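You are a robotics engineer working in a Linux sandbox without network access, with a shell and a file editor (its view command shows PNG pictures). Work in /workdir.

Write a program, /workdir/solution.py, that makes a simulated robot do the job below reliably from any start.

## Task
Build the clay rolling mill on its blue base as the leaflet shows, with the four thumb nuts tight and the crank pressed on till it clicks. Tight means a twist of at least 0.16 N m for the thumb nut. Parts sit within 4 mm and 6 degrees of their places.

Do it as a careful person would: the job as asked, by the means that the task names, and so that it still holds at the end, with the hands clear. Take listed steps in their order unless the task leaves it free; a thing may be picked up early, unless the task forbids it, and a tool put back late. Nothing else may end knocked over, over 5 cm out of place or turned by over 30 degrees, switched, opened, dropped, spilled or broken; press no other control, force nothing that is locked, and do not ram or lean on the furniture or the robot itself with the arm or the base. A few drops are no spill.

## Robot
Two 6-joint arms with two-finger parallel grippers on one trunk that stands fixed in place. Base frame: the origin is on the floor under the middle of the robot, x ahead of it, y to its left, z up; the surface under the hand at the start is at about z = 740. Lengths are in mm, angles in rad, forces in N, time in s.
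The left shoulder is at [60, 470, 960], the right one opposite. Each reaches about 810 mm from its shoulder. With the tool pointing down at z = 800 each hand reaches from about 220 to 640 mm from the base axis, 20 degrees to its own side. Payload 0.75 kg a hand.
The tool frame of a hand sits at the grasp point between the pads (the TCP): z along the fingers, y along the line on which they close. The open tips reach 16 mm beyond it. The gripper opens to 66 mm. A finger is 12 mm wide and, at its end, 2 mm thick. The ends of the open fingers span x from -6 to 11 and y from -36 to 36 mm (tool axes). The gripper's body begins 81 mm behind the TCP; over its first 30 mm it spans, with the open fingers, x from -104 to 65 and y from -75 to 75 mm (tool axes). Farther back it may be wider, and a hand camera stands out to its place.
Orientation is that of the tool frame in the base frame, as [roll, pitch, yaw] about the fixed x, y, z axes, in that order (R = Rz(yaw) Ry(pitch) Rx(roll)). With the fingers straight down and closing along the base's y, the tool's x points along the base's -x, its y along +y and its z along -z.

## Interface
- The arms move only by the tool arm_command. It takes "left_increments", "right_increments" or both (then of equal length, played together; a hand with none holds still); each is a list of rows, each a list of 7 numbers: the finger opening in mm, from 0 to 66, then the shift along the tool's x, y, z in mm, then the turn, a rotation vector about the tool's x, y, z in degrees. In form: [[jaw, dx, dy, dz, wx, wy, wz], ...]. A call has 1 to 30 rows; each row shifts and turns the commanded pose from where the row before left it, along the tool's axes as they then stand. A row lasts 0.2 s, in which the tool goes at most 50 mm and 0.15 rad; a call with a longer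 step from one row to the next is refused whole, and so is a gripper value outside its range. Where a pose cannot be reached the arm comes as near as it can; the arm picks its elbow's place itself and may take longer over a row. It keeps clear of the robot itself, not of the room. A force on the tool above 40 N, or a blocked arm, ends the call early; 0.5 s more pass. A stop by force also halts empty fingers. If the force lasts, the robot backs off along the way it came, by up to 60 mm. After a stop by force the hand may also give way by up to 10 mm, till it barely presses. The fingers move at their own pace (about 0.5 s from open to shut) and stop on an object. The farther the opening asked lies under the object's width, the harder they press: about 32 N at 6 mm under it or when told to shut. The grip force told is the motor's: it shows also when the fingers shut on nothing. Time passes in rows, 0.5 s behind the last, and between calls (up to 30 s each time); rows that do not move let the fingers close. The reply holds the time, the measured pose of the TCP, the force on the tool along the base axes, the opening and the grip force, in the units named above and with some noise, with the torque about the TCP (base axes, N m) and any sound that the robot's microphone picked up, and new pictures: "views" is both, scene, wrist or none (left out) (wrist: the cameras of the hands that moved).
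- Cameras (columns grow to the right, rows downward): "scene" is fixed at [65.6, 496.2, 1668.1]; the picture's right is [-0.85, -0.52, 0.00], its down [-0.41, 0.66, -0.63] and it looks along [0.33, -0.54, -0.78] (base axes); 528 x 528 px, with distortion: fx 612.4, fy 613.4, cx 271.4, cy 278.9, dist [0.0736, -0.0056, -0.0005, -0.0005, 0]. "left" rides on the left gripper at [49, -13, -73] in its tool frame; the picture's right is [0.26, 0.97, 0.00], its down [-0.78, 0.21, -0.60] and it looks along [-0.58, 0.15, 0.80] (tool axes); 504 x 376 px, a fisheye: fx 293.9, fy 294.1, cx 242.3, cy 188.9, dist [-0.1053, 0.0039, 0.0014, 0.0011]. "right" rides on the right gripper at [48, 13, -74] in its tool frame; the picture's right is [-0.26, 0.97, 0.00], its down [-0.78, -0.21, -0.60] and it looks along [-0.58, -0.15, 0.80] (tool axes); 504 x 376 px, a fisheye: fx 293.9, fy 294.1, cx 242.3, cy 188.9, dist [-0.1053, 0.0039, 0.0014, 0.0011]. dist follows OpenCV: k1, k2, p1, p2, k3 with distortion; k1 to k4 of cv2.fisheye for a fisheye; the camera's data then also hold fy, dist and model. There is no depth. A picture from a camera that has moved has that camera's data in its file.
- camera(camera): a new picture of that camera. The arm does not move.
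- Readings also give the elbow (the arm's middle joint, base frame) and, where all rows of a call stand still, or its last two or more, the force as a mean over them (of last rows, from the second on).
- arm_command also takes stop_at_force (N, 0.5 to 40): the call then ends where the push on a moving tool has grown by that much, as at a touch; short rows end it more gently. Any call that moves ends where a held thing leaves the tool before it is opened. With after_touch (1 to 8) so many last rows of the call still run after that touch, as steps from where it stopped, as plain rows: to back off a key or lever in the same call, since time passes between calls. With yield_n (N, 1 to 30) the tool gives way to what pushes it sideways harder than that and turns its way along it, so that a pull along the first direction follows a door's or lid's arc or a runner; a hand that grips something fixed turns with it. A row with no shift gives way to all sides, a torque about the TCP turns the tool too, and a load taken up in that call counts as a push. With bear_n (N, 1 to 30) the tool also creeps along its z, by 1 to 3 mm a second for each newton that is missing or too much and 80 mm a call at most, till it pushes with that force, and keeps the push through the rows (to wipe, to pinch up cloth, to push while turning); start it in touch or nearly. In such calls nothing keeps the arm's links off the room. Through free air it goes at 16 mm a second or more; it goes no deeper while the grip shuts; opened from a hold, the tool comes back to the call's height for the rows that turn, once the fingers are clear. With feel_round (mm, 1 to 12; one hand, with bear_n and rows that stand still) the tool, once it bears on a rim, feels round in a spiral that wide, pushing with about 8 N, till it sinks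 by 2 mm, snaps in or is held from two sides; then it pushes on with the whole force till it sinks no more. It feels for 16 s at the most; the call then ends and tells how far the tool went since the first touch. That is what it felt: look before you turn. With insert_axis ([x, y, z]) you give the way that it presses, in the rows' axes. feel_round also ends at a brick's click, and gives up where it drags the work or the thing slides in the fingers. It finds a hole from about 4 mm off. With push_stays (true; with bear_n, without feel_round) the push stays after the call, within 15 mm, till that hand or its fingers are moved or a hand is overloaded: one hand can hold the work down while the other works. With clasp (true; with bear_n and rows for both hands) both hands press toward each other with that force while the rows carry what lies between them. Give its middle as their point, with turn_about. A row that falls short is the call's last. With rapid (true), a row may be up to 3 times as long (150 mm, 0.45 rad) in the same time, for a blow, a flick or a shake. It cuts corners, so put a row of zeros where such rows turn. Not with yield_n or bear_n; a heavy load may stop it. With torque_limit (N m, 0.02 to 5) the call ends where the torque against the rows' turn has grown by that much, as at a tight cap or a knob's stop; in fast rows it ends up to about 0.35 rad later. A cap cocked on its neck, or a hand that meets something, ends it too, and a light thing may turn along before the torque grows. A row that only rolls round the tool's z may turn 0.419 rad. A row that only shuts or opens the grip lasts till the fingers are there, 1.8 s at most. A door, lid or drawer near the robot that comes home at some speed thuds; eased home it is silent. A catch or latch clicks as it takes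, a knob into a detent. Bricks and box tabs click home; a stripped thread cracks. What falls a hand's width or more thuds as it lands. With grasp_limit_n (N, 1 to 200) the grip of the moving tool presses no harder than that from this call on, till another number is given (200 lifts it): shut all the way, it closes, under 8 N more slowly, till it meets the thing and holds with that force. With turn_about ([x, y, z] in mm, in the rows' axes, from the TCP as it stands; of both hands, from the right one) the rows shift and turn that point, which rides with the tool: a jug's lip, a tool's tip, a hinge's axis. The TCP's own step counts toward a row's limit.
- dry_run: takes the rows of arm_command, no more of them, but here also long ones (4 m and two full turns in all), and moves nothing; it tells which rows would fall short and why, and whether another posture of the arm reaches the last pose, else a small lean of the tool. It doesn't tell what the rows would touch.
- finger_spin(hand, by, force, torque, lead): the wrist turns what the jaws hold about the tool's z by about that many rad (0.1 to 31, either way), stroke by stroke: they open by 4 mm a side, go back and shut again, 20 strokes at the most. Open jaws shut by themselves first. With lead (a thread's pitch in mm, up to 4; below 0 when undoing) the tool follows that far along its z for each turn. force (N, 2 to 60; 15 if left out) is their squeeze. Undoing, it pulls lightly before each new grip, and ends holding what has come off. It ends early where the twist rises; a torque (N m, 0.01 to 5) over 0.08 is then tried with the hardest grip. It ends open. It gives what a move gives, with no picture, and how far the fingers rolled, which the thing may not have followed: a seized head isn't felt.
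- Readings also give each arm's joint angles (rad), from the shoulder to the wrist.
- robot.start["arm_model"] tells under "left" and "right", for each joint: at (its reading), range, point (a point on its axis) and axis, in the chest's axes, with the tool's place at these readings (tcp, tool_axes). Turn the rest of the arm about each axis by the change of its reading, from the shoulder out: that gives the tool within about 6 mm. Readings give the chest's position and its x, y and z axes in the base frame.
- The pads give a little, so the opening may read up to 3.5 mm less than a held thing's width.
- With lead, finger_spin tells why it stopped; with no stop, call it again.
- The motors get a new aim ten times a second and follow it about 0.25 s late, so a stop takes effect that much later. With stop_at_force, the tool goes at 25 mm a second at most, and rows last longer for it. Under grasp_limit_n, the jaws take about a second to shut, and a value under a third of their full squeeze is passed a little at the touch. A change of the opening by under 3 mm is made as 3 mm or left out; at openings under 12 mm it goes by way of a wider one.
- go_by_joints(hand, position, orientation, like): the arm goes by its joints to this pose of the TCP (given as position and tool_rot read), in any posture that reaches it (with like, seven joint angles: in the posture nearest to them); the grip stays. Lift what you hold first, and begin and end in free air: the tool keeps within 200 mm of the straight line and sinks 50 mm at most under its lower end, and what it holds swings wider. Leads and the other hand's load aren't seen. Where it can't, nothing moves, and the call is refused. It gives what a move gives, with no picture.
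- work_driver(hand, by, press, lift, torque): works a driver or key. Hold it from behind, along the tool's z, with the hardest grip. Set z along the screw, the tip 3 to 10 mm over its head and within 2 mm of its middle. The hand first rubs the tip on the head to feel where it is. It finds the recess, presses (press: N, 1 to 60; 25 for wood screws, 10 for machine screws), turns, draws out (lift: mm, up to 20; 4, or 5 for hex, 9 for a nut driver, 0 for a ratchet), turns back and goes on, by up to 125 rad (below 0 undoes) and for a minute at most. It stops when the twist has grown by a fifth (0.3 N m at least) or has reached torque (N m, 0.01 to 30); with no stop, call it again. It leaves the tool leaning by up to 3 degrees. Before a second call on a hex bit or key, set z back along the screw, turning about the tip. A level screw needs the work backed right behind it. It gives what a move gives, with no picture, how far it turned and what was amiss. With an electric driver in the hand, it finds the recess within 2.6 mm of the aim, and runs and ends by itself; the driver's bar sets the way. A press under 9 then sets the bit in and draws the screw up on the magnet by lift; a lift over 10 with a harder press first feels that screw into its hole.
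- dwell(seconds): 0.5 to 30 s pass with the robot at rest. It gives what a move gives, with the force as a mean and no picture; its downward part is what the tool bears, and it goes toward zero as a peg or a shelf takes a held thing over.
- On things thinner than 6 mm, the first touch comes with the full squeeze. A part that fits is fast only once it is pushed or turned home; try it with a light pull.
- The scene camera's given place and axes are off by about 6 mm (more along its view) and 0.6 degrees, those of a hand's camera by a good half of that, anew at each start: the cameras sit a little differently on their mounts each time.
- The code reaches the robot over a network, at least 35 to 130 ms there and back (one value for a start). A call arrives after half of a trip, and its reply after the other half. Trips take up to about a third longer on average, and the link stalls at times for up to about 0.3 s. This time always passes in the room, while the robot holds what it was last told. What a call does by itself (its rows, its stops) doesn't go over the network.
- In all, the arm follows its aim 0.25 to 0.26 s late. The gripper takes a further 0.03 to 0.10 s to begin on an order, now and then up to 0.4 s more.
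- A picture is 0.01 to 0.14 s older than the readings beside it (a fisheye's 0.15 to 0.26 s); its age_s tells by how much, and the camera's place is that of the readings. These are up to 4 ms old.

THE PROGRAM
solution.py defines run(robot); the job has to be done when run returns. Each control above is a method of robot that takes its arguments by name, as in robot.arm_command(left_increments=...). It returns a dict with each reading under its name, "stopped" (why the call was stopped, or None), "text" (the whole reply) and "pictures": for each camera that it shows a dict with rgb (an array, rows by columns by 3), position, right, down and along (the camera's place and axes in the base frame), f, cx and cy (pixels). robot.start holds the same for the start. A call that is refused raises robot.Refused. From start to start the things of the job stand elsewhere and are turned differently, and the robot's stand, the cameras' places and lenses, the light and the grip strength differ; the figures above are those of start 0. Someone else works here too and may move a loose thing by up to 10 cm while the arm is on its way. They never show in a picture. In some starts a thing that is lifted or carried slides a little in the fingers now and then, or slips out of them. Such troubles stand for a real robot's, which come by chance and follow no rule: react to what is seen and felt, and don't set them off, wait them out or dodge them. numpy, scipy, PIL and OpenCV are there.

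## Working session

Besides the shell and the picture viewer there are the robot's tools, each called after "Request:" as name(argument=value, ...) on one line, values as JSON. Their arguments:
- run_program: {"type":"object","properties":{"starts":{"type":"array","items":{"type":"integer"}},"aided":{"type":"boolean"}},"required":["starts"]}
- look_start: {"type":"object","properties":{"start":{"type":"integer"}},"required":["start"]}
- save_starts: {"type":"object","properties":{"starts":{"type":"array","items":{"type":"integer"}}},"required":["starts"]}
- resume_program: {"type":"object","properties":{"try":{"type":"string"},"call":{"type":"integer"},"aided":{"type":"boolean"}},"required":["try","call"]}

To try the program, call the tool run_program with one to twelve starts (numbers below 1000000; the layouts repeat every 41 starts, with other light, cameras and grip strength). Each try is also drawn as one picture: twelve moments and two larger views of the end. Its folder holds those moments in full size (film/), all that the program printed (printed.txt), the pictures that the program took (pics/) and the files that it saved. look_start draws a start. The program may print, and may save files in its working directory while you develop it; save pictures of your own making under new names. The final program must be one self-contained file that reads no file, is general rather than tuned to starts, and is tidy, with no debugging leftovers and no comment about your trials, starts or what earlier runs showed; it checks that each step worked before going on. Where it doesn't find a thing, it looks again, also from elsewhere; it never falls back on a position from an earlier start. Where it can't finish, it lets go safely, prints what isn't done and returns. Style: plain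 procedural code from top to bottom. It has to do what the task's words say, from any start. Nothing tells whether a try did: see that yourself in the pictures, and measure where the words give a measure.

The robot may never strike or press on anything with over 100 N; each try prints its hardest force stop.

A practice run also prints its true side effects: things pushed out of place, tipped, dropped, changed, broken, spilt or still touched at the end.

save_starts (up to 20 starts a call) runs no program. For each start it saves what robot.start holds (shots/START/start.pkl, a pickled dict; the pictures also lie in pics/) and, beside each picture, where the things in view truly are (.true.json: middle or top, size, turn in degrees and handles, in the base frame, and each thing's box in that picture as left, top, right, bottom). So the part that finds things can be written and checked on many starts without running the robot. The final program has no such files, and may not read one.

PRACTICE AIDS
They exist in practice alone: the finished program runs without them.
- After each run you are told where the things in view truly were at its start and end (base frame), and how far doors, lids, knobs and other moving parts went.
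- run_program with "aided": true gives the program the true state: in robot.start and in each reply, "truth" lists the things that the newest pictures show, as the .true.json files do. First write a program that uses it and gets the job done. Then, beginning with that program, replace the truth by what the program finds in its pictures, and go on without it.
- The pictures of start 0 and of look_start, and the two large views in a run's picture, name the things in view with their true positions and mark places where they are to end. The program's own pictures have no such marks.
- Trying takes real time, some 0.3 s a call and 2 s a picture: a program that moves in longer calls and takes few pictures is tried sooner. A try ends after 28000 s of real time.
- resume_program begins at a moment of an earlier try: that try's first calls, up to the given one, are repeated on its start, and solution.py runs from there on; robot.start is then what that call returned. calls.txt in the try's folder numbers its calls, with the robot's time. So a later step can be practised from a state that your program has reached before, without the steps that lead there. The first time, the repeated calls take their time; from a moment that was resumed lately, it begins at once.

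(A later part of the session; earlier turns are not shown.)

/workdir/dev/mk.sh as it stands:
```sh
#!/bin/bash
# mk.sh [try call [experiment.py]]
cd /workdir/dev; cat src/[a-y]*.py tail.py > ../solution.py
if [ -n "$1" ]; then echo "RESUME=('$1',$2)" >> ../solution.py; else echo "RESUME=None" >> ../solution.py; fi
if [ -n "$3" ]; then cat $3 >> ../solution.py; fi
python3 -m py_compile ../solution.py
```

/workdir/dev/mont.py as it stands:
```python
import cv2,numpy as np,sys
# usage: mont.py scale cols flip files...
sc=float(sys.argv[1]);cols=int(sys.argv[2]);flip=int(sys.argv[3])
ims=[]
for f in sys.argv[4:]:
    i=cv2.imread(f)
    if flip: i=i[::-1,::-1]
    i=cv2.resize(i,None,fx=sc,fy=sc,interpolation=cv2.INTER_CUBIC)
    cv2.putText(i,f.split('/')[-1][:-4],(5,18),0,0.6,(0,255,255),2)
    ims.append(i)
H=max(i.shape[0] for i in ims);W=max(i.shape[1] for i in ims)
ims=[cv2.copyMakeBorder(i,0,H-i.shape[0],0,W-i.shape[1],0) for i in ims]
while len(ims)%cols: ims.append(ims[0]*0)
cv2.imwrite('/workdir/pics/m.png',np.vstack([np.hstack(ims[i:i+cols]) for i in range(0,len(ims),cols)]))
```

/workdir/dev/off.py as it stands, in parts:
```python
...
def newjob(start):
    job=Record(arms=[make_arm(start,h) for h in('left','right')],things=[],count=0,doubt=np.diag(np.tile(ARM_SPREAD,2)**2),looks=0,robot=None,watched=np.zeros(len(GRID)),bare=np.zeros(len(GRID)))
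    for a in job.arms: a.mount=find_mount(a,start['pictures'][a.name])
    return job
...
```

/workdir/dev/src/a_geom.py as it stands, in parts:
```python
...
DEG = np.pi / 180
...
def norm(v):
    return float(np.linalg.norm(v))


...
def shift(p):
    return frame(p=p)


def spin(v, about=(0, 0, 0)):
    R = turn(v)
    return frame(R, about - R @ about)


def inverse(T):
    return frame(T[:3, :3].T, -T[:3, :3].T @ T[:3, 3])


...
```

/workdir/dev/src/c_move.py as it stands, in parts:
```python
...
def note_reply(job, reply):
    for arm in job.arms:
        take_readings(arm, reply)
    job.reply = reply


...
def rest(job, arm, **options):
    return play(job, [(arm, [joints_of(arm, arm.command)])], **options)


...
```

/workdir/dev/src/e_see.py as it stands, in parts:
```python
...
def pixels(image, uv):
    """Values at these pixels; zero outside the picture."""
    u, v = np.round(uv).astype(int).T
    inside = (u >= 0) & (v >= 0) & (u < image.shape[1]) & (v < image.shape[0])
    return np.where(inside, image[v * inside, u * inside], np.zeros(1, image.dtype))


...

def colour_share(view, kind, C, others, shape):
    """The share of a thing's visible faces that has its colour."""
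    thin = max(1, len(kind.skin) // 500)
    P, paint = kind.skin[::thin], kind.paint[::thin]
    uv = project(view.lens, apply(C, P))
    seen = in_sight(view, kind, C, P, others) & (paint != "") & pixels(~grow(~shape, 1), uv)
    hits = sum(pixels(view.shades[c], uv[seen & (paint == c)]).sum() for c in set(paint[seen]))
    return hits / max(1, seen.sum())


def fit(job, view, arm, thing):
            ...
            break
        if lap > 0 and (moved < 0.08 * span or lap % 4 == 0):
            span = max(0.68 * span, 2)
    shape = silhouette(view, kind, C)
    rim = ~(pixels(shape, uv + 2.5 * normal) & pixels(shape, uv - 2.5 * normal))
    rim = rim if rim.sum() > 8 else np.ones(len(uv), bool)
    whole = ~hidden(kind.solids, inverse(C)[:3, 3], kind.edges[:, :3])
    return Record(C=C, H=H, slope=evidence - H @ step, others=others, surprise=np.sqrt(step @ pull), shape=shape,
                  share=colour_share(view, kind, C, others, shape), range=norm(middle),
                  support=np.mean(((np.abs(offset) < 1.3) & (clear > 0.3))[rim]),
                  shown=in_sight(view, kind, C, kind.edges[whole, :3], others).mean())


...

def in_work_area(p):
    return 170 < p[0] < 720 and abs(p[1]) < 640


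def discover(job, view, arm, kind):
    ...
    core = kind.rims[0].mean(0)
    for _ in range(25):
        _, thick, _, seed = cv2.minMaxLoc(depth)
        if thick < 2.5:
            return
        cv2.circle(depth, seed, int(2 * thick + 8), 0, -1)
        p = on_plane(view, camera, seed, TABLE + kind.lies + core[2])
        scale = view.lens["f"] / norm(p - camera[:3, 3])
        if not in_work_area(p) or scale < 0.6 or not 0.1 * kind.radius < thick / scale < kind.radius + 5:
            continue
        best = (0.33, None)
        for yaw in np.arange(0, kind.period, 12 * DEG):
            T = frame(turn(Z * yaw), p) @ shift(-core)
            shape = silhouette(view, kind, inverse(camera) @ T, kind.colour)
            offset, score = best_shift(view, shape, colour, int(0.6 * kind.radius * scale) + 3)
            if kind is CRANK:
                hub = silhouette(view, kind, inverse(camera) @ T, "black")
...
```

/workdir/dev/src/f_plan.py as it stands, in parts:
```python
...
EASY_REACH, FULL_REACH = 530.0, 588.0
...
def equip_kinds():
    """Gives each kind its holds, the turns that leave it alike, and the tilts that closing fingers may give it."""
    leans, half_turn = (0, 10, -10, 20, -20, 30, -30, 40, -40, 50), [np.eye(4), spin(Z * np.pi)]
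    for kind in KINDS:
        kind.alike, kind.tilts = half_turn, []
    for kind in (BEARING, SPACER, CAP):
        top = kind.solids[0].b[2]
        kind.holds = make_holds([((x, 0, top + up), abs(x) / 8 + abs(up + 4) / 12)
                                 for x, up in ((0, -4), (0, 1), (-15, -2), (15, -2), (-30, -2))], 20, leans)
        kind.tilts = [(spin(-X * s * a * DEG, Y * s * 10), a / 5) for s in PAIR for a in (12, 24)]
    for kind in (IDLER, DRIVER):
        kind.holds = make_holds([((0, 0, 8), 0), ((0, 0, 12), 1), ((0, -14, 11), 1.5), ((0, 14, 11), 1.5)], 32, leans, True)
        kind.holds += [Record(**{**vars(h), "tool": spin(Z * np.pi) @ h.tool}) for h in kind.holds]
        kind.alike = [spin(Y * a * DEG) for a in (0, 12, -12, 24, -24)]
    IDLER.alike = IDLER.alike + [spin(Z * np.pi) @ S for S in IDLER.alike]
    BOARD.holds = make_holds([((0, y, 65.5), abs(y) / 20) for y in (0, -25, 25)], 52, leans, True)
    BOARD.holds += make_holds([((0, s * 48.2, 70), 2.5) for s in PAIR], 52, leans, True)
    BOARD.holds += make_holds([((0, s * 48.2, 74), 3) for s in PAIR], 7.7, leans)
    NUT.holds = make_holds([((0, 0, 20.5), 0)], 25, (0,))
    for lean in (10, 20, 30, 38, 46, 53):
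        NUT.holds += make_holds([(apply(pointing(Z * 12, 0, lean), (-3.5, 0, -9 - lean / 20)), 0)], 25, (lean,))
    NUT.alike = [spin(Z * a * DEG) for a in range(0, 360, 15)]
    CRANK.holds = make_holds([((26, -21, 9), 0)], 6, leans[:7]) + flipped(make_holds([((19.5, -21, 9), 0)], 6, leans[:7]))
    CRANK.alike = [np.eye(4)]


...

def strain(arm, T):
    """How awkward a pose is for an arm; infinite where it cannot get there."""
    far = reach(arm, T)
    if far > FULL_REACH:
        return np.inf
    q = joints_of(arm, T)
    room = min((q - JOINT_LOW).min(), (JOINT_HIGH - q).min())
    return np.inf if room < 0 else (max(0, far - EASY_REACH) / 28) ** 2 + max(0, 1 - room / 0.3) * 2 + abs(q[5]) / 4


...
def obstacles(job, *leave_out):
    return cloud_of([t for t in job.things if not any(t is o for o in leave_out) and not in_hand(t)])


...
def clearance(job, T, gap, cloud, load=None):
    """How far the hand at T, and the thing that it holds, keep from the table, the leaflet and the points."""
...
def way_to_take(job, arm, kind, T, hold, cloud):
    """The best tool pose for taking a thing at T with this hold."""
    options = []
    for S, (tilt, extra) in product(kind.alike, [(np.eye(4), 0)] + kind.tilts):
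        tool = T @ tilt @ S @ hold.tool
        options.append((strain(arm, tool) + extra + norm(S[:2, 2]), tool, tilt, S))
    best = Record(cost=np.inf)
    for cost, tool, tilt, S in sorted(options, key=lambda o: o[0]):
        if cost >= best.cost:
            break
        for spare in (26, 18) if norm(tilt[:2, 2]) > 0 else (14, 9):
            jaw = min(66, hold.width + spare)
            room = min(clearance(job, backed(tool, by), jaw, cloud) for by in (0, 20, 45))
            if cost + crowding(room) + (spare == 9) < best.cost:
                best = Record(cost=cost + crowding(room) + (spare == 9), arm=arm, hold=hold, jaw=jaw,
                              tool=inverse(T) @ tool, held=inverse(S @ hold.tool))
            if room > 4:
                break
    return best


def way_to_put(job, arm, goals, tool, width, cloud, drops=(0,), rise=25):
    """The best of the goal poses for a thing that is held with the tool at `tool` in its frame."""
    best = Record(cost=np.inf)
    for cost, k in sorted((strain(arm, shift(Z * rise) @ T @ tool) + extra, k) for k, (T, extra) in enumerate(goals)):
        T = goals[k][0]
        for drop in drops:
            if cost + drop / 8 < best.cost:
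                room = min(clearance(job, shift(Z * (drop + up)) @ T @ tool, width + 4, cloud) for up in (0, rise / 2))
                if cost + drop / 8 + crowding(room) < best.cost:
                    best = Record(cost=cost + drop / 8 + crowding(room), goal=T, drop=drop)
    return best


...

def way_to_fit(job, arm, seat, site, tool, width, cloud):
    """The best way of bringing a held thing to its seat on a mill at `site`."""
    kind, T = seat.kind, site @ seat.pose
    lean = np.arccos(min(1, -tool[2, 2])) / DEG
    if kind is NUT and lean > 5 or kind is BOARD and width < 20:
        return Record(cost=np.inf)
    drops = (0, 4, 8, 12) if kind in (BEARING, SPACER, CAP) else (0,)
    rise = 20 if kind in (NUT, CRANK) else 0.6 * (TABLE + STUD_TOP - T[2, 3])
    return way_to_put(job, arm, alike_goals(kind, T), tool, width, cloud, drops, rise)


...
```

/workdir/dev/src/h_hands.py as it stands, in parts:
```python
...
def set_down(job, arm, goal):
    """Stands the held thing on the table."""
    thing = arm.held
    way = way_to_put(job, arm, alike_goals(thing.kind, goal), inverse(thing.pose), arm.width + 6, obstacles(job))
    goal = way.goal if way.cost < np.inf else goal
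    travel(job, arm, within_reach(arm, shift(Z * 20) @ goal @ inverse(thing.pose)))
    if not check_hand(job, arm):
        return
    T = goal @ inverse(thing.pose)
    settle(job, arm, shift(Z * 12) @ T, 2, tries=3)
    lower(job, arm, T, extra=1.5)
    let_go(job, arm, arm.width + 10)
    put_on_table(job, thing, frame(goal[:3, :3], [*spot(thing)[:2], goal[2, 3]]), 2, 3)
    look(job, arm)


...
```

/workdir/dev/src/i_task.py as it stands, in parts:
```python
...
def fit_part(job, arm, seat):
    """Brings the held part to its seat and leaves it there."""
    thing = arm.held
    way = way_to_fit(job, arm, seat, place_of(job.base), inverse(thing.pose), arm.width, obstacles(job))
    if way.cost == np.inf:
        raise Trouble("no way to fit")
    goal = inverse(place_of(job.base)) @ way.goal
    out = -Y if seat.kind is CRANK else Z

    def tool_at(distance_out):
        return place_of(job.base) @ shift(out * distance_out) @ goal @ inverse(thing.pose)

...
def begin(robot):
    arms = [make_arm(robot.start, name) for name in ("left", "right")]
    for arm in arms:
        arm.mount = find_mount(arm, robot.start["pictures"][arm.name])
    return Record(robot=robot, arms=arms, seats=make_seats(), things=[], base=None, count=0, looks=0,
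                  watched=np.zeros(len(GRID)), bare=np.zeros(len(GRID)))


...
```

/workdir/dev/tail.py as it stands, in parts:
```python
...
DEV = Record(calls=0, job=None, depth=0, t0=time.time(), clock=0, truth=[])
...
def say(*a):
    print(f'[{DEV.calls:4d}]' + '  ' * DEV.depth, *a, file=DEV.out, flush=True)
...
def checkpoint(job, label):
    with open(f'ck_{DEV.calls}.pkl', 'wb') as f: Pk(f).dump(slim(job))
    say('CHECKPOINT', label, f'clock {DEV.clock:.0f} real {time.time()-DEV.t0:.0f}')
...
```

Request:
run_program(starts=[0,3], aided=true)

```text
start 0: the program ran to its end; ended at 448 s after 264 calls; force stops 0; side effects: sr table0 is still touched; picture: runs/016_start0/film.png
truly, at the start (base frame, mm): bearing block middle [292.0, 139.0, 755.0], turned 178.0 degrees; bearing block middle [290.0, -286.0, 755.0], turned 168.0 degrees; spacer block middle [401.0, 319.0, 758.0], turned -88.0 degrees; spacer block middle [371.0, -201.0, 758.0], turned 78.0 degrees; cap block middle [309.0, 289.0, 755.0], turned 143.0 degrees; cap block middle [337.0, -55.0, 755.0], turned 106.0 degrees; idle roller middle [494.0, 278.0, 762.0], turned 165.0 degrees; drive roller middle [558.0, 250.0, 762.0], turned 164.0 degrees; feed board middle [567.0, -173.0, 775.0], turned -64.0 degrees; feed board middle [648.0, -304.0, 775.0], turned -137.0 degrees; thumb nut middle [416.0, -88.0, 749.0], turned 15.0 degrees; thumb nut middle [353.0, 101.0, 749.0], turned -135.0 degrees; thumb nut middle [412.0, 195.0, 749.0], turned -102.0 degrees; thumb nut middle [445.0, -147.0, 749.0], turned 15.0 degrees; hand crank middle [484.0, -323.0, 751.0], turned -16.0 degrees; rolling mill base middle [470.0, 50.0, 803.0], turned -90.0 degrees
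truly, at the end (base frame, mm): bearing block middle [337.0, 97.0, 771.0], turned -89.0 degrees; bearing block middle [338.0, -35.0, 771.0], turned -89.0 degrees; spacer block middle [401.0, 319.0, 758.0], turned -88.0 degrees; spacer block middle [371.0, -201.0, 758.0], turned 78.0 degrees; cap block middle [309.0, 289.0, 755.0], turned 143.0 degrees; cap block middle [377.0, -296.0, 755.0], turned 120.0 degrees; idle roller middle [338.0, 31.0, 786.0], turned -179.0 degrees; drive roller middle [559.0, 250.0, 762.0], turned 165.0 degrees; feed board middle [457.0, 22.0, 800.0], turned -90.0 degrees; feed board middle [648.0, -304.0, 775.0], turned -137.0 degrees; thumb nut middle [416.0, -88.0, 749.0], turned 15.0 degrees; thumb nut middle [321.0, 174.0, 749.0], turned -123.0 degrees; thumb nut middle [412.0, 195.0, 749.0], turned -102.0 degrees; thumb nut middle [445.0, -147.0, 749.0], turned 15.0 degrees; hand crank middle [484.0, -323.0, 751.0], turned -16.0 degrees; rolling mill base middle [337.0, 30.0, 803.0], turned -89.0 degrees
Not finished: no way to fit

start 3: the program ran to its end; ended at 612 s after 411 calls; force stops 0; side effects: none; picture: runs/016_start3/film.png
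truly, at the start (base frame, mm): bearing block middle [343.0, 196.0, 755.0], turned 79.0 degrees; bearing block middle [502.0, -350.0, 755.0], turned -118.0 degrees; spacer block middle [343.0, 381.0, 758.0], turned 32.0 degrees; spacer block middle [315.0, -320.0, 758.0], turned -13.0 degrees; cap block middle [595.0, 278.0, 755.0], turned -174.0 degrees; cap block middle [613.0, -50.0, 755.0], turned -168.0 degrees; idle roller middle [447.0, 323.0, 762.0], turned 168.0 degrees; drive roller middle [513.0, 298.0, 762.0], turned 167.0 degrees; feed board middle [508.0, -138.0, 775.0], turned -62.0 degrees; feed board middle [543.0, -276.0, 775.0], turned 0.0 degrees; thumb nut middle [310.0, -31.0, 749.0], turned -45.0 degrees; thumb nut middle [342.0, 281.0, 749.0], turned -83.0 degrees; thumb nut middle [396.0, -181.0, 749.0], turned 81.0 degrees; thumb nut middle [400.0, -82.0, 749.0], turned 127.0 degrees; hand crank middle [399.0, -293.0, 751.0], turned -24.0 degrees; rolling mill base middle [470.0, 50.0, 803.0], turned -90.0 degrees
truly, at the end (base frame, mm): bearing block middle [335.0, 107.0, 771.0], turned 91.0 degrees; bearing block middle [337.0, -25.0, 771.0], turned 91.0 degrees; spacer block middle [335.0, 108.0, 804.0], turned 91.0 degrees; spacer block middle [338.0, -25.0, 804.0], turned -89.0 degrees; cap block middle [335.0, 107.0, 838.0], turned 91.0 degrees; cap block middle [630.0, -45.0, 750.0], turned -170.0 degrees; idle roller middle [337.0, 41.0, 785.0], turned -179.0 degrees; drive roller middle [337.0, 32.0, 823.0], turned -179.0 degrees; feed board middle [380.0, 42.0, 782.0], turned -89.0 degrees; feed board middle [290.0, 40.0, 782.0], turned 91.0 degrees; thumb nut middle [438.0, 198.0, 749.0], turned -5.0 degrees; thumb nut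 middle [342.0, 281.0, 749.0], turned -83.0 degrees; thumb nut middle [396.0, -181.0, 749.0], turned 81.0 degrees; hand crank middle [399.0, -293.0, 751.0], turned -24.0 degrees; rolling mill leaflet middle [757.0, 117.0, 873.0], turned -87.0 degrees; rolling mill base middle [336.0, 42.0, 803.0], turned -89.0 degrees
Not finished: no cap is in sight
```

```bash
cd /workdir; awk '/seat:idle/{f=1} f' runs/016_start0/out.txt | cut -c1-200 | grep -v 'settle True' | head -70; echo ======; awk '/seat:idle/{f=1} f' runs/016_start3/out.txt | cut -c1-170 | grep -v 'settle True\|CHECKP' | grep -v 'look' | head -120
```

```text
[ 203] fill_seat seat:idle roller[ 0.  0. 46.]
[ 203]   take idle roller#78@[496. 281. 762.] way(left c1.5 lean0 at[ 0.  0. 12.] jaw46)
[ 207]     look l gap46.2 bas67:0.9/1.0/s1.3 dri77:0.9/0.9/s1.9 idl78:1.0/1.0/s1.7 spa68:1.0/1.0/s2.5
[ 209]     look l gap46.2 bas67:0.9/1.0/s1.6 dri77:0.8/0.8/s1.4 idl78:1.0/1.0/s1.9 spa68:1.0/1.0/s2.0
[ 211]     grip l 0 gap 31.1 force 32.4
[ 213]     look l gap31.1 bas67:0.8/1.0/s0.9 dri77:0.8/0.7/s1.2 spa68:1.0/1.0/s1.7 idl78:0.9/0.9/s0.4 HELD  [ 0.7  0.  12.4]
[ 213]   take -> True
[ 213]   CHECKPOINT fit_part clock 367 real 221
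[ 213]   fit_part left seat:idle roller[ 0.  0. 46.]
[ 215]     look l gap31.1 bas67:0.8/0.9/s1.2 idl78:0.8/0.9/s0.6 bea71:1.0/1.0/s0.8 bea99:1.0/1.0/s1.4 HELD  [ 0.8  0.  12.3]
[ 222]     look l gap31.1 bas67:0.7/1.0/s1.2 idl78:0.8/0.9/s0.2 bea71:1.0/1.0/s0.7 bea99:0.9/1.0/s1.1 HELD  [ 0.8  0.  12.2]
[ 224]     lower [338.3  30.7 800.5] miss [-1.  -1.1  1.9] [-0.4  0.2 -0.1] F [-2.8  2.3  7.2]
[ 225]     lower [338.3  30.7 798.5] miss [-1.1 -1.  -0.2] [-0.4  0.2 -0.1] F [ 5.7 -8.9 -3.2]
[ 225]     let_go left 37 25
[ 226]       grip l 37 gap 37.1 force 0.1
[ 229]     look l gap37.1 bas67:0.8/0.9/s1.3 idl78:1.0/1.0/s2.6 bea71:0.9/0.9/s0.9 bea99:0.9/1.0/s1.6
[ 229] CHECKPOINT fill_seat clock 390 real 236
[ 229] fill_seat seat:feed board[45.  0.  8.]
[ 229]   CHECKPOINT move_part clock 390 real 237
[ 229]   move_part move(feed board#73@[ 571. -173.  740.] c14.3 to [460.  20. 740.])
[ 229]     take feed board#73@[ 571. -173.  740.] way(right c1.2 lean20 at[  0.  -48.2  74. ] jaw21.7)
[ 232]         FORGET idle roller#143@[707. -87. 761.]
[ 232]       look r gap21.3 fee73:1.0/1.0/s1.9 fee101:1.0/1.0/s0.9
[ 234]       look r gap21.3 fee73:1.0/1.0/s1.1 fee101:1.0/0.9/s1.9
[ 240]       grip r 0 gap 7.0 force 31.8
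[ 242]       look r gap7.0 fee101:1.0/1.0/s1.2 fee73:1.0/0.9/s0.5 HELD  [25.7 48.2 69.5]
[ 242]     take -> True
[ 242]     set_down right [460.  20. 740.]
[ 244]       look r gap7.0 thu84:1.0/1.0/s1.4 thu100:1.0/1.0/s1.5 fee73:1.0/1.0/s0.4 HELD  [25.7 48.2 69.6]
[ 246]       lower [460.6 -28.2 814.2] miss [-0.5 -0.2 -0.4] [ 0.3 -0.2  0. ] F [-0.4 -0.6  5.8]
[ 246]       let_go right 17.7
[ 247]         grip r 17.7 gap 18.2 force 0.0
[ 249]       look r gap18.2 fee73:1.0/1.0/s0.9 thu84:0.9/1.0/s1.7 thu100:1.0/1.0/s1.0
[ 249]   take feed board#73@[460.  20. 740.] way(left c3.8 lean-30 at[ 0.   0.  65.5] jaw66)
[ 252]     look l gap66.1 bas67:0.7/1.0/s1.3 fee73:1.0/1.0/s1.7 idl78:0.9/1.0/s1.5 bea71:1.0/1.0/s1.6
[ 254]     look l gap66.1 bas67:0.6/0.9/s1.2 fee73:1.0/1.0/s1.3 thu84:0.9/1.0/s0.9 idl78:0.8/1.0/s1.0 bea99:1.0/1.0/s1.4
[ 262]     grip l 0 gap 51.1 force 31.7
[ 264]     look l gap51.1 bas67:0.8/0.9/s1.2 thu84:0.9/1.0/s0.4 idl78:0.6/1.0/s0.9 fee73:1.0/1.0/s0.8 bea99:1.0/0.9/s1.0 HELD  [-31.4  -0.5  54.3]
[ 264]   take -> True
[ 264]   CHECKPOINT fit_part clock 448 real 269
[ 264]   fit_part left seat:feed board[45.  0.  8.]
[ 264] END clock 448 real 269
======
[ 156] fill_seat seat:idle roller[ 0.  0. 46.]
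[ 156]   take idle roller#66@[451. 324. 762.] way(left c1.3 lean-10 at[0. 0. 8.] jaw46)
[ 168]     grip l 0 gap 30.9 force 29.0
[ 170]   take -> True
[ 170]   fit_part left seat:idle roller[ 0.  0. 46.]
[ 182]     settle False [-0.6  1.2 -1.1] [ 0.3 -0.1  0.1] F [  7.6 -11.6  -7.7]
[ 183]     lower [337.1  42.1 794.6] miss [-1.  -0.3 -0.2] [-0.1 -0.   0. ] F [ 3.5 -2.8  4.4]
[ 184]     lower [337.1  42.1 792.6] miss [-0.8 -0.  -0.9] [-0.1  0.1  0.1] F [ 1.4 -1.4  4.4]
[ 184]     let_go left 37 25
[ 185]       grip l 37 gap 37.1 force 0.1
[ 188] fill_seat seat:feed board[45.  0.  8.]
[ 188]   take feed board#72@[ 510. -140.  740.] way(right c4.3 lean-30 at[ 0.   0.  65.5] jaw66)
[ 203]     grip r 0 gap 51.0 force 28.8
[ 205]   take -> True
[ 205]   fit_part right seat:feed board[45.  0.  8.]
[ 225]     settle False [-0.6  0.4 -1.2] [-0.2  0.1  0.1] F [2.7 3.6 3.8]
[ 226]     lower [382.4  43.5 814.6] miss [-0.3  0.8  0.4] [-0.3 -0.2 -0.1] F [3.3 1.6 6.9]
[ 226]     let_go right 57 25
[ 227]       grip r 57 gap 57.1 force 0.0
[ 230] fill_seat seat:feed board[-45.   0.   8.]
[ 230]   take feed board#103@[ 545. -278.  740.] way(right c1.7 lean10 at[ 0.   0.  65.5] jaw66)
[ 242]     grip r 0 gap 51.0 force 29.0
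[ 244]   take -> True
[ 244]   fit_part right seat:feed board[-45.   0.   8.]
[ 259]     lower [292.3  43.  813.5] miss [ 0.9  0.3 -0.1] [ 0.1 -0.1 -0.1] F [0.9 2.4 4.2]
[ 259]     let_go right 57 25
[ 260]       grip r 57 gap 57.1 force 0.2
[ 263] fill_seat seat:spacer[ 0.  66.2 46. ]
[ 263]   take spacer#67@[345. 384. 740.] way(left c0.8 lean0 at[ 0.  0. 38.] jaw34)
[ 278]     grip l 0 gap 19.4 force 28.6
[ 280]   take -> True
[ 280]   fit_part left seat:spacer[ 0.  66.2 46. ]
[ 294]     lower [336.3 108.8 890.1] miss [ 0.   0.  -0.9] [0.3 0.2 0.4] F [ 2.2 -2.9  5.4]
[ 295]     lower [336.2 108.8 860.1] miss [-0.2  0.3 -0.9] [0.2 0.3 0.1] F [ 2.  -2.7  6.9]
[ 296]     lower [336.2 108.8 830.1] miss [ 0.8  0.6 -0.7] [ 0.1 -0.1 -0.3] F [ 1.7 -2.7  5.6]
[ 298]     lower [336.1 108.8 824.1] miss [-0.5 -0.1 -0.3] [-0.2 -0.   0.3] F [-0.3  1.5  5.7]
[ 298]     let_go left 25 25
[ 299]       grip l 25 gap 25.5 force 0.0
[ 302] fill_seat seat:spacer[  0.  -66.2  46. ]
[ 302]   take spacer#101@[ 315. -322.  740.] way(right c0.9 lean0 at[ 0.  0. 38.] jaw34)
[ 312]     grip r 0 gap 19.4 force 29.0
[ 314]   take -> True
[ 314]   fit_part right seat:spacer[  0.  -66.2  46. ]
[ 326]     lower [339.6 -24.  889. ] miss [1.2 0.1 0.8] [-0.1  0.  -0. ] F [2.8 3.6 5.3]
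[ 327]     lower [339.5 -24.  859. ] miss [1.1 0.  0.3] [-0.1  0.1  0. ] F [1.2 4.1 5.3]
[ 328]     lower [339.5 -24.  829. ] miss [0.7 0.  0.7] [ 0.2 -0.2 -0.3] F [1.9 3.1 4.9]
[ 329]     lower [339.5 -24.  823. ] miss [ 0.2  0.2 -0.6] [0.  0.1 0.1] F [2.2 5.3 5. ]
[ 329]     let_go right 25 25
[ 330]       grip r 25 gap 25.5 force 0.1
[ 333] fill_seat seat:drive roller[ 0.  0. 83.]
[ 333]   take drive roller#76@[520. 310. 762.] way(left c0.5 lean0 at[0. 0. 8.] jaw46)
[ 345]     grip l 0 gap 30.6 force 29.3
[ 347]   take -> True
[ 347]   fit_part left seat:drive roller[ 0.  0. 83.]
[ 353]     lower [337.5  42.2 830.7] miss [-1.  -0.4 -0.2] [ 0.1 -0.  -0.2] F [ 1.6 -3.   6.2]
[ 354]     lower [337.5  42.2 828.7] miss [-0.6 -1.   0.4] [ 0.  -0.2 -0.1] F [ 2.8 -4.5  2.8]
[ 354]     let_go left 37 25
[ 355]       grip l 37 gap 36.7 force 0.1
[ 358] fill_seat seat:cap[ 0.  66.2 83. ]
[ 358]   take cap#78@[599. 279. 740.] way(left c3.9 lean-20 at[ 0.  0. 31.] jaw34)
[ 372]     grip l 0 gap 19.4 force 29.2
[ 374]   take -> True
[ 374]   fit_part left seat:cap[ 0.  66.2 83. ]
[ 389]     lower [336.4 108.4 881.7] miss [-0.1 -0.2  0.2] [0.4 0.  0.1] F [ 3.2 -2.2  4.2]
[ 390]     lower [336.3 108.4 860.7] miss [-0.3  0.3 -0.2] [0.4 0.1 0.3] F [ 3.4 -2.8  5.2]
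[ 390]     let_go left 25 25
[ 391]       grip l 25 gap 25.2 force 0.1
[ 394] fill_seat seat:cap[  0.  -66.2  83. ]
[ 394]   take cap#68@[617. -51. 740.] way(right c14.6 lean20 at[ 0.  0. 31.] jaw46)
[ 405]     grip r 0 gap 0.0 force 23.0
[ 406]     grip r 46 gap 45.6 force 0.1
[ 407]   take -> False
[ 407]   take cap#68@[617. -51. 740.] way(right c14.6 lean20 at[ 0.  0. 31.] jaw46)
[ 409]   take -> False
[ 409]   take cap#68@[617. -51. 740.] way(right c14.6 lean20 at[ 0.  0. 31.] jaw46)
[ 411]       FORGET cap#68@[617. -51. 740.]
[ 411]   take -> False
[ 411] END clock 612 real 377
```

```bash
cd /workdir; awk '/^\[ 39[4-9]|^\[ 40/' runs/016_start3/out.txt | cut -c1-170; ls runs/016_start3/v039* runs/016_start3/v04*; python3 dev/mont.py 0.7 3 0 $(ls runs/016_start3/v039[5-9]* runs/016_start3/v040*) runs/016_start0/v02{32,64}.jpg
```

```text
[ 394]     look l gap25.2 bas65:0.5/0.9/s3.3 dri76:1.0/0.9/s1.6 fee103:0.7/1.0/s2.2 spa101:0.7/1.0/s1.5 cap78:1.0/1.0/s2.2
[ 394] CHECKPOINT fill_seat clock 586 real 363
[ 394] fill_seat seat:cap[  0.  -66.2  83. ]
[ 394]   take cap#68@[617. -51. 740.] way(right c14.6 lean20 at[ 0.  0. 31.] jaw46)
[ 397]     look r gap46.2 cap68:1.0/0.9/s1.1
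[ 399]     look r gap46.2 cap68:1.0/0.9/s1.5
[ 401]     settle True [-0.5  0.2  1. ] [-0.2 -0.3  0.2] F [ 0.2  1.1 -6. ]
[ 404]     settle True [-0.4 -0.8  0.1] [-0.  -0.3 -0.1] F [-9.2 -6.4 -4.4]
[ 405]     grip r 0 gap 0.0 force 23.0
[ 406]     grip r 46 gap 45.6 force 0.1
[ 407]   take -> False
[ 407]   take cap#68@[617. -51. 740.] way(right c14.6 lean20 at[ 0.  0. 31.] jaw46)
[ 409]     look r gap45.6 
[ 409]   take -> False
[ 409]   take cap#68@[617. -51. 740.] way(right c14.6 lean20 at[ 0.  0. 31.] jaw46)
runs/016_start3/v0394.jpg
runs/016_start3/v0397.jpg
runs/016_start3/v0399.jpg
runs/016_start3/v0409.jpg
runs/016_start3/v0411.jpg
```

View /workdir/pics/m.png

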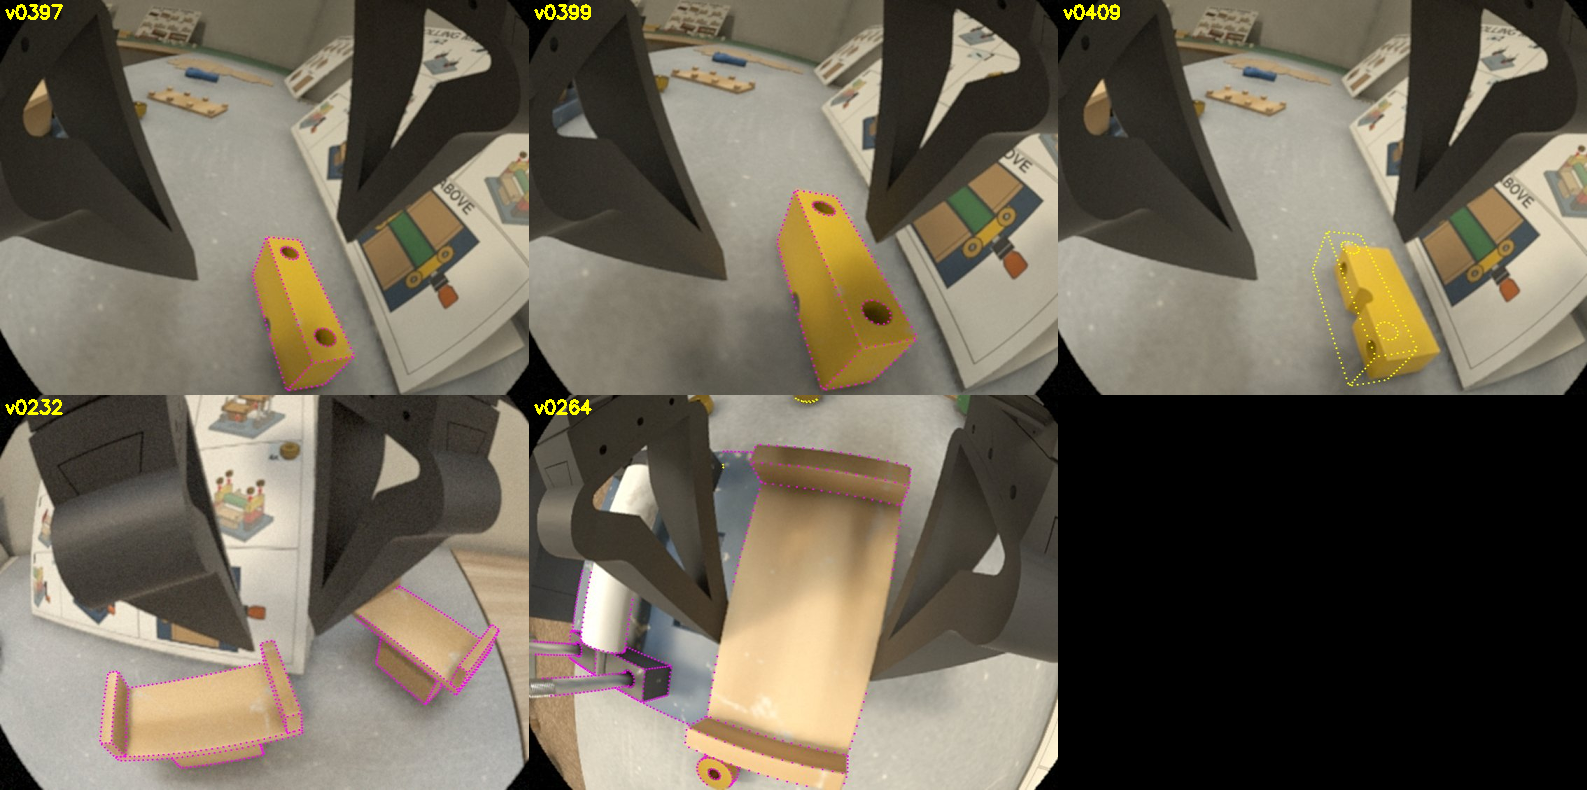

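```bash
cd /workdir/dev; python3 - <<'E'
s=open('src/f_plan.py').read()
s=s.replace("spin(-X * s * a * DEG, Y * s * 10), a / 5)","spin(X * s * a * DEG, Z * (top - 9)), a / 5)")
s=s.replace("for spare in (26, 18) if norm(tilt[:2, 2]) > 0 else (14, 9):","for spare in (17,) if norm(tilt[:2, 2]) > 0 else (14, 9):")
s=s.replace("def way_to_put(job, arm, goals, tool, width, cloud, drops=(0,), rise=25):","def way_to_put(job, arm, goals, tool, width, cloud, drops=(0,), rise=25, grace=0.0):")
s=s.replace("room = min(clearance(job, shift(Z * (drop + up)) @ T @ tool, width + 4, cloud) for up in (0, rise / 2))",
"room = grace + min(clearance(job, shift(Z * (drop + up)) @ T @ tool, width + 4, cloud) for up in (0, rise / 2))")
s=s.replace("def way_to_fit(job, arm, seat, site, tool, width, cloud):","def way_to_fit(job, arm, seat, site, tool, width, cloud, grace=0.0):")
s=s.replace("cloud, drops, rise)","cloud, drops, rise, grace)")
s=s.replace("def strain(arm, T):","def strain(arm, T, grace=0.0):").replace("    if far > FULL_REACH:\n","    if far > FULL_REACH + 3 * grace:\n")
s=s.replace("(strain(arm, shift(Z * rise) @ T @ tool) + extra, k)","(strain(arm, shift(Z * rise) @ T @ tool, grace) + extra, k)")
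open('src/f_plan.py','w').write(s)
s=open('src/i_task.py').read()
s=s.replace("inverse(thing.pose), arm.width, obstacles(job))","inverse(thing.pose), arm.width, obstacles(job), 2.5)")
open('src/i_task.py','w').write(s)
s=open('src/h_hands.py').read()
s=s.replace("arm.width + 6, obstacles(job))","arm.width + 6, obstacles(job), grace=2.5)")
open('src/h_hands.py','w').write(s)
s=open('src/e_see.py').read()
s=s.replace('''def in_work_area(p):
    return 170 < p[0] < 720 and abs(p[1]) < 640
''','''def in_work_area(job, p):
    return 170 < p[0] < (job.leaflet[0] if abs(p[1] - job.leaflet[1]) < 220 else 740) and abs(p[1]) < 640
''').replace("not in_work_area(p)","not in_work_area(job, p)")
s=s.replace('''    return hits / max(1, seen.sum())''','''    return hits / max(1, seen.sum())''')
s=s.replace("def colour_share(view, kind, C, others, shape):","def colour_share(view, kind, C, others, shape, masks):").replace("pixels(view.shades[c],","pixels(masks[c],")
s=s.replace("share=colour_share(view, kind, C, others, shape), range=norm(middle),","range=norm(middle), share=colour_share(view, kind, C, others, shape, view.shades if thing.seen else view.colours),")
open('src/e_see.py','w').write(s)
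s=open('src/i_task.py').read()
s=s.replace("base=None, count=0, looks=0,","base=None, count=0, looks=0, leaflet=(720, 0),")
open('src/i_task.py','w').write(s)
s=open('off.py').read()
s=s.replace("looks=0,robot=None,watched","looks=0,robot=None,leaflet=(720,0),base=None,watched")
open('off.py','w').write(s)
E
./mk.sh 016_start3 394; grep -c . ../runs/016_start3/calls.txt; sed -n '392,397p' ../runs/016_start3/calls.txt | cut -c1-200
```

```text
411
392 584.0 s arm_command
393 585.4 s arm_command
394 586.1 s arm_command
395 590.2 s arm_command
396 595.5 s arm_command
397 596.2 s arm_command
```

Request:
resume_program(try="016_start3", call=394, aided=true)

```text
start 3: the program ran to its end; ended at 669 s after 61 calls; force stops 0; side effects: sr nut1 is still touched; picture: runs/017_start3/film.png
truly, at the start (base frame, mm): bearing block middle [343.0, 196.0, 755.0], turned 79.0 degrees; bearing block middle [502.0, -350.0, 755.0], turned -118.0 degrees; spacer block middle [343.0, 381.0, 758.0], turned 32.0 degrees; spacer block middle [315.0, -320.0, 758.0], turned -13.0 degrees; cap block middle [595.0, 278.0, 755.0], turned -174.0 degrees; cap block middle [613.0, -50.0, 755.0], turned -168.0 degrees; idle roller middle [447.0, 323.0, 762.0], turned 168.0 degrees; drive roller middle [513.0, 298.0, 762.0], turned 167.0 degrees; feed board middle [508.0, -138.0, 775.0], turned -62.0 degrees; feed board middle [543.0, -276.0, 775.0], turned 0.0 degrees; thumb nut middle [310.0, -31.0, 749.0], turned -45.0 degrees; thumb nut middle [342.0, 281.0, 749.0], turned -83.0 degrees; thumb nut middle [396.0, -181.0, 749.0], turned 81.0 degrees; thumb nut middle [400.0, -82.0, 749.0], turned 127.0 degrees; hand crank middle [399.0, -293.0, 751.0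], turned -24.0 degrees; rolling mill base middle [470.0, 50.0, 803.0], turned -90.0 degrees
truly, at the end (base frame, mm): bearing block middle [335.0, 107.0, 771.0], turned 91.0 degrees; bearing block middle [337.0, -25.0, 771.0], turned 91.0 degrees; spacer block middle [335.0, 108.0, 804.0], turned 91.0 degrees; spacer block middle [338.0, -25.0, 804.0], turned -89.0 degrees; cap block middle [335.0, 107.0, 838.0], turned 91.0 degrees; cap block middle [338.0, -25.0, 838.0], turned 92.0 degrees; idle roller middle [337.0, 41.0, 785.0], turned -179.0 degrees; drive roller middle [337.0, 32.0, 823.0], turned -179.0 degrees; feed board middle [380.0, 42.0, 782.0], turned -89.0 degrees; feed board middle [290.0, 40.0, 782.0], turned 91.0 degrees; thumb nut middle [438.0, 198.0, 749.0], turned -5.0 degrees; thumb nut middle [361.0, 108.0, 869.0], turned -88.0 degrees; thumb nut middle [396.0, -181.0, 749.0], turned 81.0 degrees; thumb nut middle [400.0, -82.0, 749.0], turned 127.0 degrees; hand crank middle [399.0, -293.0, 751.0], turned -24.0 degrees; rolling mill base middle [336.0, 42.0, 803.0], turned -89.0 degrees
Not finished: experiment
```

```bash
cd /workdir; cut -c1-190 runs/017_start3/out.txt; python3 dev/mont.py 0.7 3 0 $(ls runs/017_start3/v0*.jpg | sed -n '2,4p;9,12p')
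```

```text
[ 394] CHECKPOINT bring_base_near clock 0 real 250
[ 394] bring_base_near
[ 394] fill_seat seat:bearing block[ 0.  66.2 16. ]
[ 394] fill_seat seat:bearing block[  0.  -66.2  16. ]
[ 394] fill_seat seat:idle roller[ 0.  0. 46.]
[ 394] fill_seat seat:feed board[45.  0.  8.]
[ 394] fill_seat seat:feed board[-45.   0.   8.]
[ 394] fill_seat seat:spacer[ 0.  66.2 46. ]
[ 394] fill_seat seat:spacer[  0.  -66.2  46. ]
[ 394] fill_seat seat:drive roller[ 0.  0. 83.]
[ 394] fill_seat seat:cap[ 0.  66.2 83. ]
[ 394] CHECKPOINT fill_seat clock 0 real 250
[ 394] fill_seat seat:cap[  0.  -66.2  83. ]
[ 394]   take cap#68@[617. -51. 740.] way(right c17.1 lean20 at[-30.   0.  28.] jaw37)
[ 397]     look r gap37.4 cap68:1.0/1.0/s1.4
[ 399]     look r gap37.4 cap68:1.0/1.0/s1.7
[ 405]     settle True [-0.2 -0.4  1.2] [-0.2 -0.4 -0.1] F [25.7 15.8 -6.5]
[ 410]     settle True [ 0.7 -1.8  0.1] [-0.5 -0.5  0. ] F [-0.7  1.1  6.1]
[ 411]     grip r 0 gap 19.4 force 29.1
[ 413]     look r gap19.4 cap68:1.0/0.9/s3.9 HELD  [-18.    1.   33.1]
[ 413]   take -> True
[ 413]   CHECKPOINT fit_part clock 612 real 264
[ 413]   fit_part right seat:cap[  0.  -66.2  83. ]
[ 415]     look r gap19.4 dri76:0.8/0.9/s1.6 idl66:0.4/0.9/s2.5 fee103:1.0/1.0/s2.7 spa101:0.9/1.0/s2.4 cap68:1.0/0.9/s2.4 cap78:1.0/1.0/s1.9 HELD  [-18.    1.2  33.1]
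[ 418]     settle True [ 0.  -0.6  1.1] [0.  0.4 0. ] F [-1.4 -3.9 -7.7]
[ 419]     look r gap19.4 dri76:0.9/0.9/s1.6 idl66:0.4/0.8/s3.0 fee72:0.9/0.9/s2.2 fee103:1.0/1.0/s2.7 spa101:0.9/1.0/s2.4 cap68:1.0/0.9/s1.7 cap78:1.0/1.0/s1.8 bea107:0.5/0.8/s3.4 HELD  [-1
[ 427]     settle True [ 0.1 -0.9 -0.5] [-0.4  0.5 -0.1] F [ 0.6  3.6 -6.4]
[ 428]     lower [310.6 -24.4 877.3] miss [ 0.6 -0.5 -0.3] [-0.2  0.4 -0.2] F [0.6 5.6 5.6]
[ 430]     lower [310.6 -24.4 848.3] miss [ 0.3 -0.7 -0.1] [ 0.1  0.3 -0.2] F [-0.5  2.5  6.7]
[ 430]     let_go right 25 25
[ 431]       grip r 25 gap 25.2 force 0.1
[ 434]     look r gap25.2 dri76:0.9/1.0/s1.4 idl66:0.4/0.6/s1.8 fee103:1.0/1.0/s2.2 spa67:0.4/0.9/s1.7 spa101:0.8/1.0/s2.0 cap68:1.0/0.9/s1.2 cap78:1.0/1.0/s1.9 bea107:0.6/1.0/s1.3
[ 434] CHECKPOINT fill_seat clock 638 real 284
[ 434] fill_seat seat:thumb nut[ 27.   66.2 113. ]
[ 434]   take thumb nut#71@[344. 283. 740.] way(left c0.2 lean0 at[ 0.   0.  20.5] jaw39)
[ 437]     look l gap39.4 thu71:0.9/0.9/s1.3
[ 439]     look l gap39.4 thu70:1.0/1.0/s0.7 thu71:0.9/0.9/s0.7
[ 440]     settle True [0.3 1.1 0.3] [ 0.6 -0.1 -0.3] F [ 0.3 -1.2  3.7]
[ 444]     settle True [-0.6 -0.4  0.4] [0.5 0.  0.1] F [ 3.8 -2.3  5.2]
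[ 445]     grip l 0 gap 24.1 force 29.1
[ 447]     look l gap24.1 thu70:1.0/1.0/s0.4 thu71:0.9/1.0/s0.9 HELD  [ 0.3  0.1 19.6]
[ 447]   take -> True
[ 447]   CHECKPOINT fit_part clock 658 real 295
[ 447]   fit_part left seat:thumb nut[ 27.   66.2 113. ]
[ 449]     look l gap24.1 bas65:0.8/0.9/s1.4 dri76:0.9/1.0/s1.9 spa67:0.8/1.0/s2.5 cap78:0.7/1.0/s2.7 thu71:1.0/1.0/s0.9 HELD  [ 0.7  0.1 19.4]
[ 452]     settle True [-0.4 -0.2  2.1] [ 0.1  0.3 -0.1] F [ 1.7 -1.7 -7.4]
[ 453]     look l gap24.1 bas65:0.8/0.9/s0.9 dri76:0.9/1.0/s1.5 spa67:0.8/1.0/s2.3 cap78:0.7/1.0/s1.8 thu71:0.9/0.9/s0.7 HELD  [ 0.9  0.1 19.2]
[ 454]     settle True [-0.2  0.2 -0.4] [-0.1  0.2 -0. ] F [ 1.7 -2.8 -6.3]
[ 455]     lower [363.2 108.6 881.3] miss [ 0.5 -0.4 -0.1] [ 0.4 -0.  -0. ] F [ 2.5 -2.2  8.7]
[ 455] END clock 669 real 304
```

View /workdir/pics/m.png

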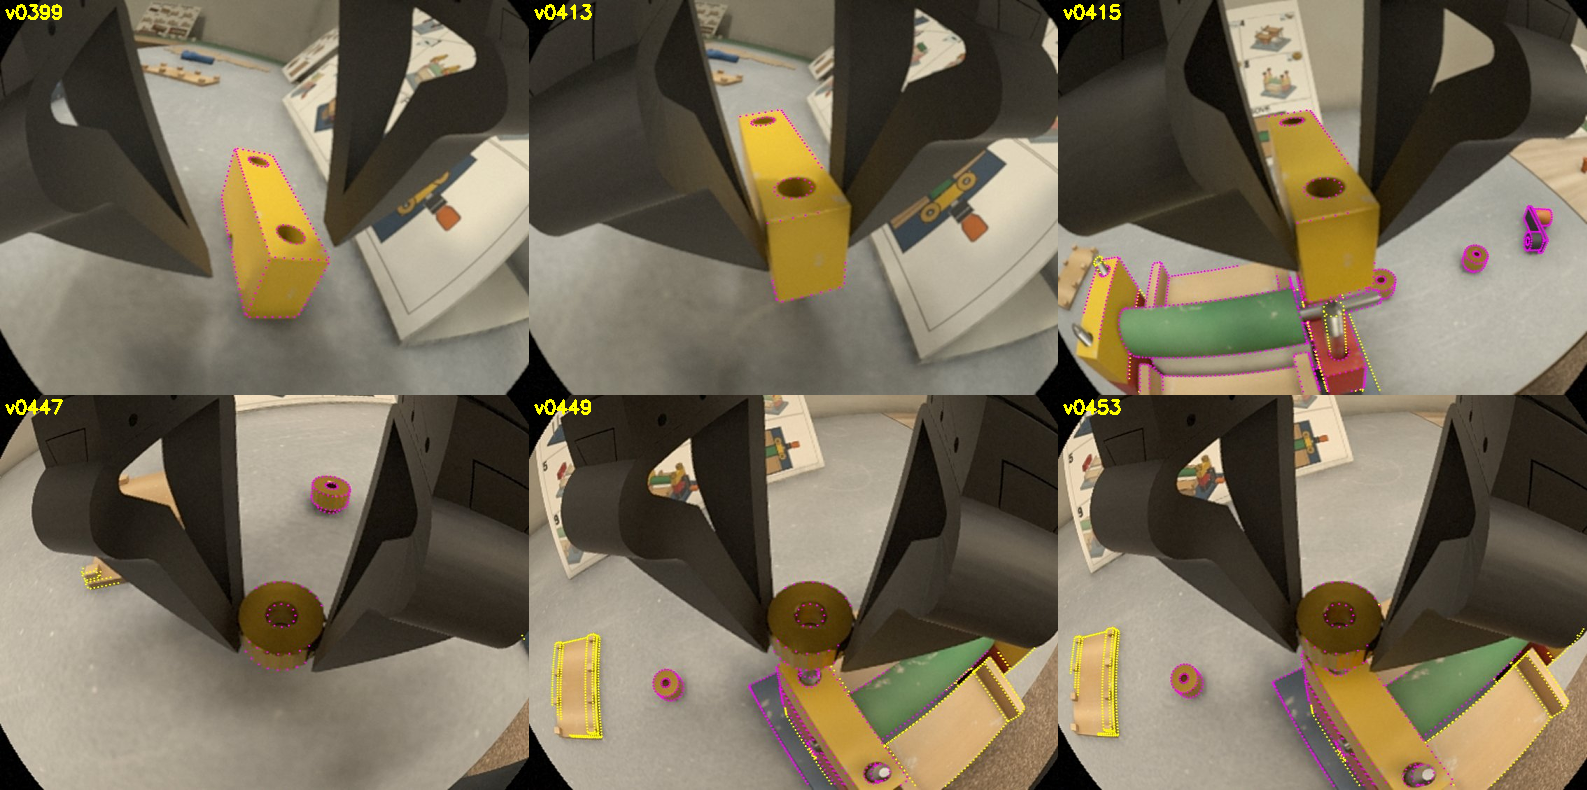

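```bash
cd /workdir; head -2 runs/017_start3/calls.txt; tail -2 runs/017_start3/calls.txt; cat > dev/x1.py <<'E'
def experiment(job):
    arm=job.arms[0];seat=job.seats[10];job.robot=DEV.robot
    try: fit_part(job,arm,seat)
    except Trouble: pass
    def st(l):
        say(l,'read',arm.read[:3,3],'cmd',arm.command[:3,3],'q',arm.joints/DEG,'nut',[(t['centre'],t['yaw']) for t in DEV.truth if 'nut' in t['name'] and t['centre'][2]>800], 'F',job.reply['left_contact_force'],job.reply['left_torque'])
    st('start');checkpoint(job,'x')
    r=job.robot.dry_run(left_increments=[[0,0,0,900,0,0,0]]);say(r['text'])
    for k in range(5):
        note_reply(job,job.robot.finger_spin(hand='left',by=12,force=15,torque=0.22,lead=1.25));say(job.reply['text'][:900] if k==0 else '');st('spun')
        rest(job,arm,views='wrist');st('rest');cv2.imwrite(f'n{k}.png',job.reply['pictures']['left']['rgb'][::-1,::-1,::-1])
        if job.reply['stopped']: break
E
dev/mk.sh 017_start3 447 x1.py
```

```text
1 2.9 s arm_command
2 4.7 s arm_command
454 667.9 s arm_command
455 669.4 s arm_command
```

Request:
resume_program(try="017_start3", call=447, aided=true)

```text
start 3: the program ran to its end; ended at 920 s after 19 calls; force stops 0; side effects: sr mid0 is still touched; sr table0 is still touched; picture: runs/018_start3/film.png
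truly, at the start (base frame, mm): bearing block middle [343.0, 196.0, 755.0], turned 79.0 degrees; bearing block middle [502.0, -350.0, 755.0], turned -118.0 degrees; spacer block middle [343.0, 381.0, 758.0], turned 32.0 degrees; spacer block middle [315.0, -320.0, 758.0], turned -13.0 degrees; cap block middle [595.0, 278.0, 755.0], turned -174.0 degrees; cap block middle [613.0, -50.0, 755.0], turned -168.0 degrees; idle roller middle [447.0, 323.0, 762.0], turned 168.0 degrees; drive roller middle [513.0, 298.0, 762.0], turned 167.0 degrees; feed board middle [508.0, -138.0, 775.0], turned -62.0 degrees; feed board middle [543.0, -276.0, 775.0], turned 0.0 degrees; thumb nut middle [310.0, -31.0, 749.0], turned -45.0 degrees; thumb nut middle [342.0, 281.0, 749.0], turned -83.0 degrees; thumb nut middle [396.0, -181.0, 749.0], turned 81.0 degrees; thumb nut middle [400.0, -82.0, 749.0], turned 127.0 degrees; hand crank middle [399.0, -293.0, 751.0], turned -24.0 degrees; rolling mill base middle [470.0, 50.0, 803.0], turned -90.0 degrees
truly, at the end (base frame, mm): bearing block middle [335.0, 107.0, 771.0], turned 91.0 degrees; bearing block middle [337.0, -25.0, 771.0], turned 91.0 degrees; spacer block middle [335.0, 107.0, 804.0], turned 92.0 degrees; spacer block middle [338.0, -25.0, 804.0], turned -89.0 degrees; cap block middle [334.0, 107.0, 838.0], turned 91.0 degrees; cap block middle [338.0, -25.0, 838.0], turned 92.0 degrees; idle roller middle [336.0, 41.0, 785.0], turned -179.0 degrees; drive roller middle [336.0, 32.0, 822.0], turned -179.0 degrees; feed board middle [381.0, 45.0, 784.0], turned -88.0 degrees; feed board middle [290.0, 40.0, 782.0], turned 91.0 degrees; thumb nut middle [438.0, 198.0, 749.0], turned -5.0 degrees; thumb nut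 middle [361.0, 108.0, 868.0], turned 134.0 degrees; thumb nut middle [396.0, -181.0, 749.0], turned 81.0 degrees; thumb nut middle [400.0, -82.0, 749.0], turned 127.0 degrees; hand crank middle [399.0, -293.0, 751.0], turned -24.0 degrees; rolling mill base middle [336.0, 42.0, 803.0], turned -89.0 degrees
```

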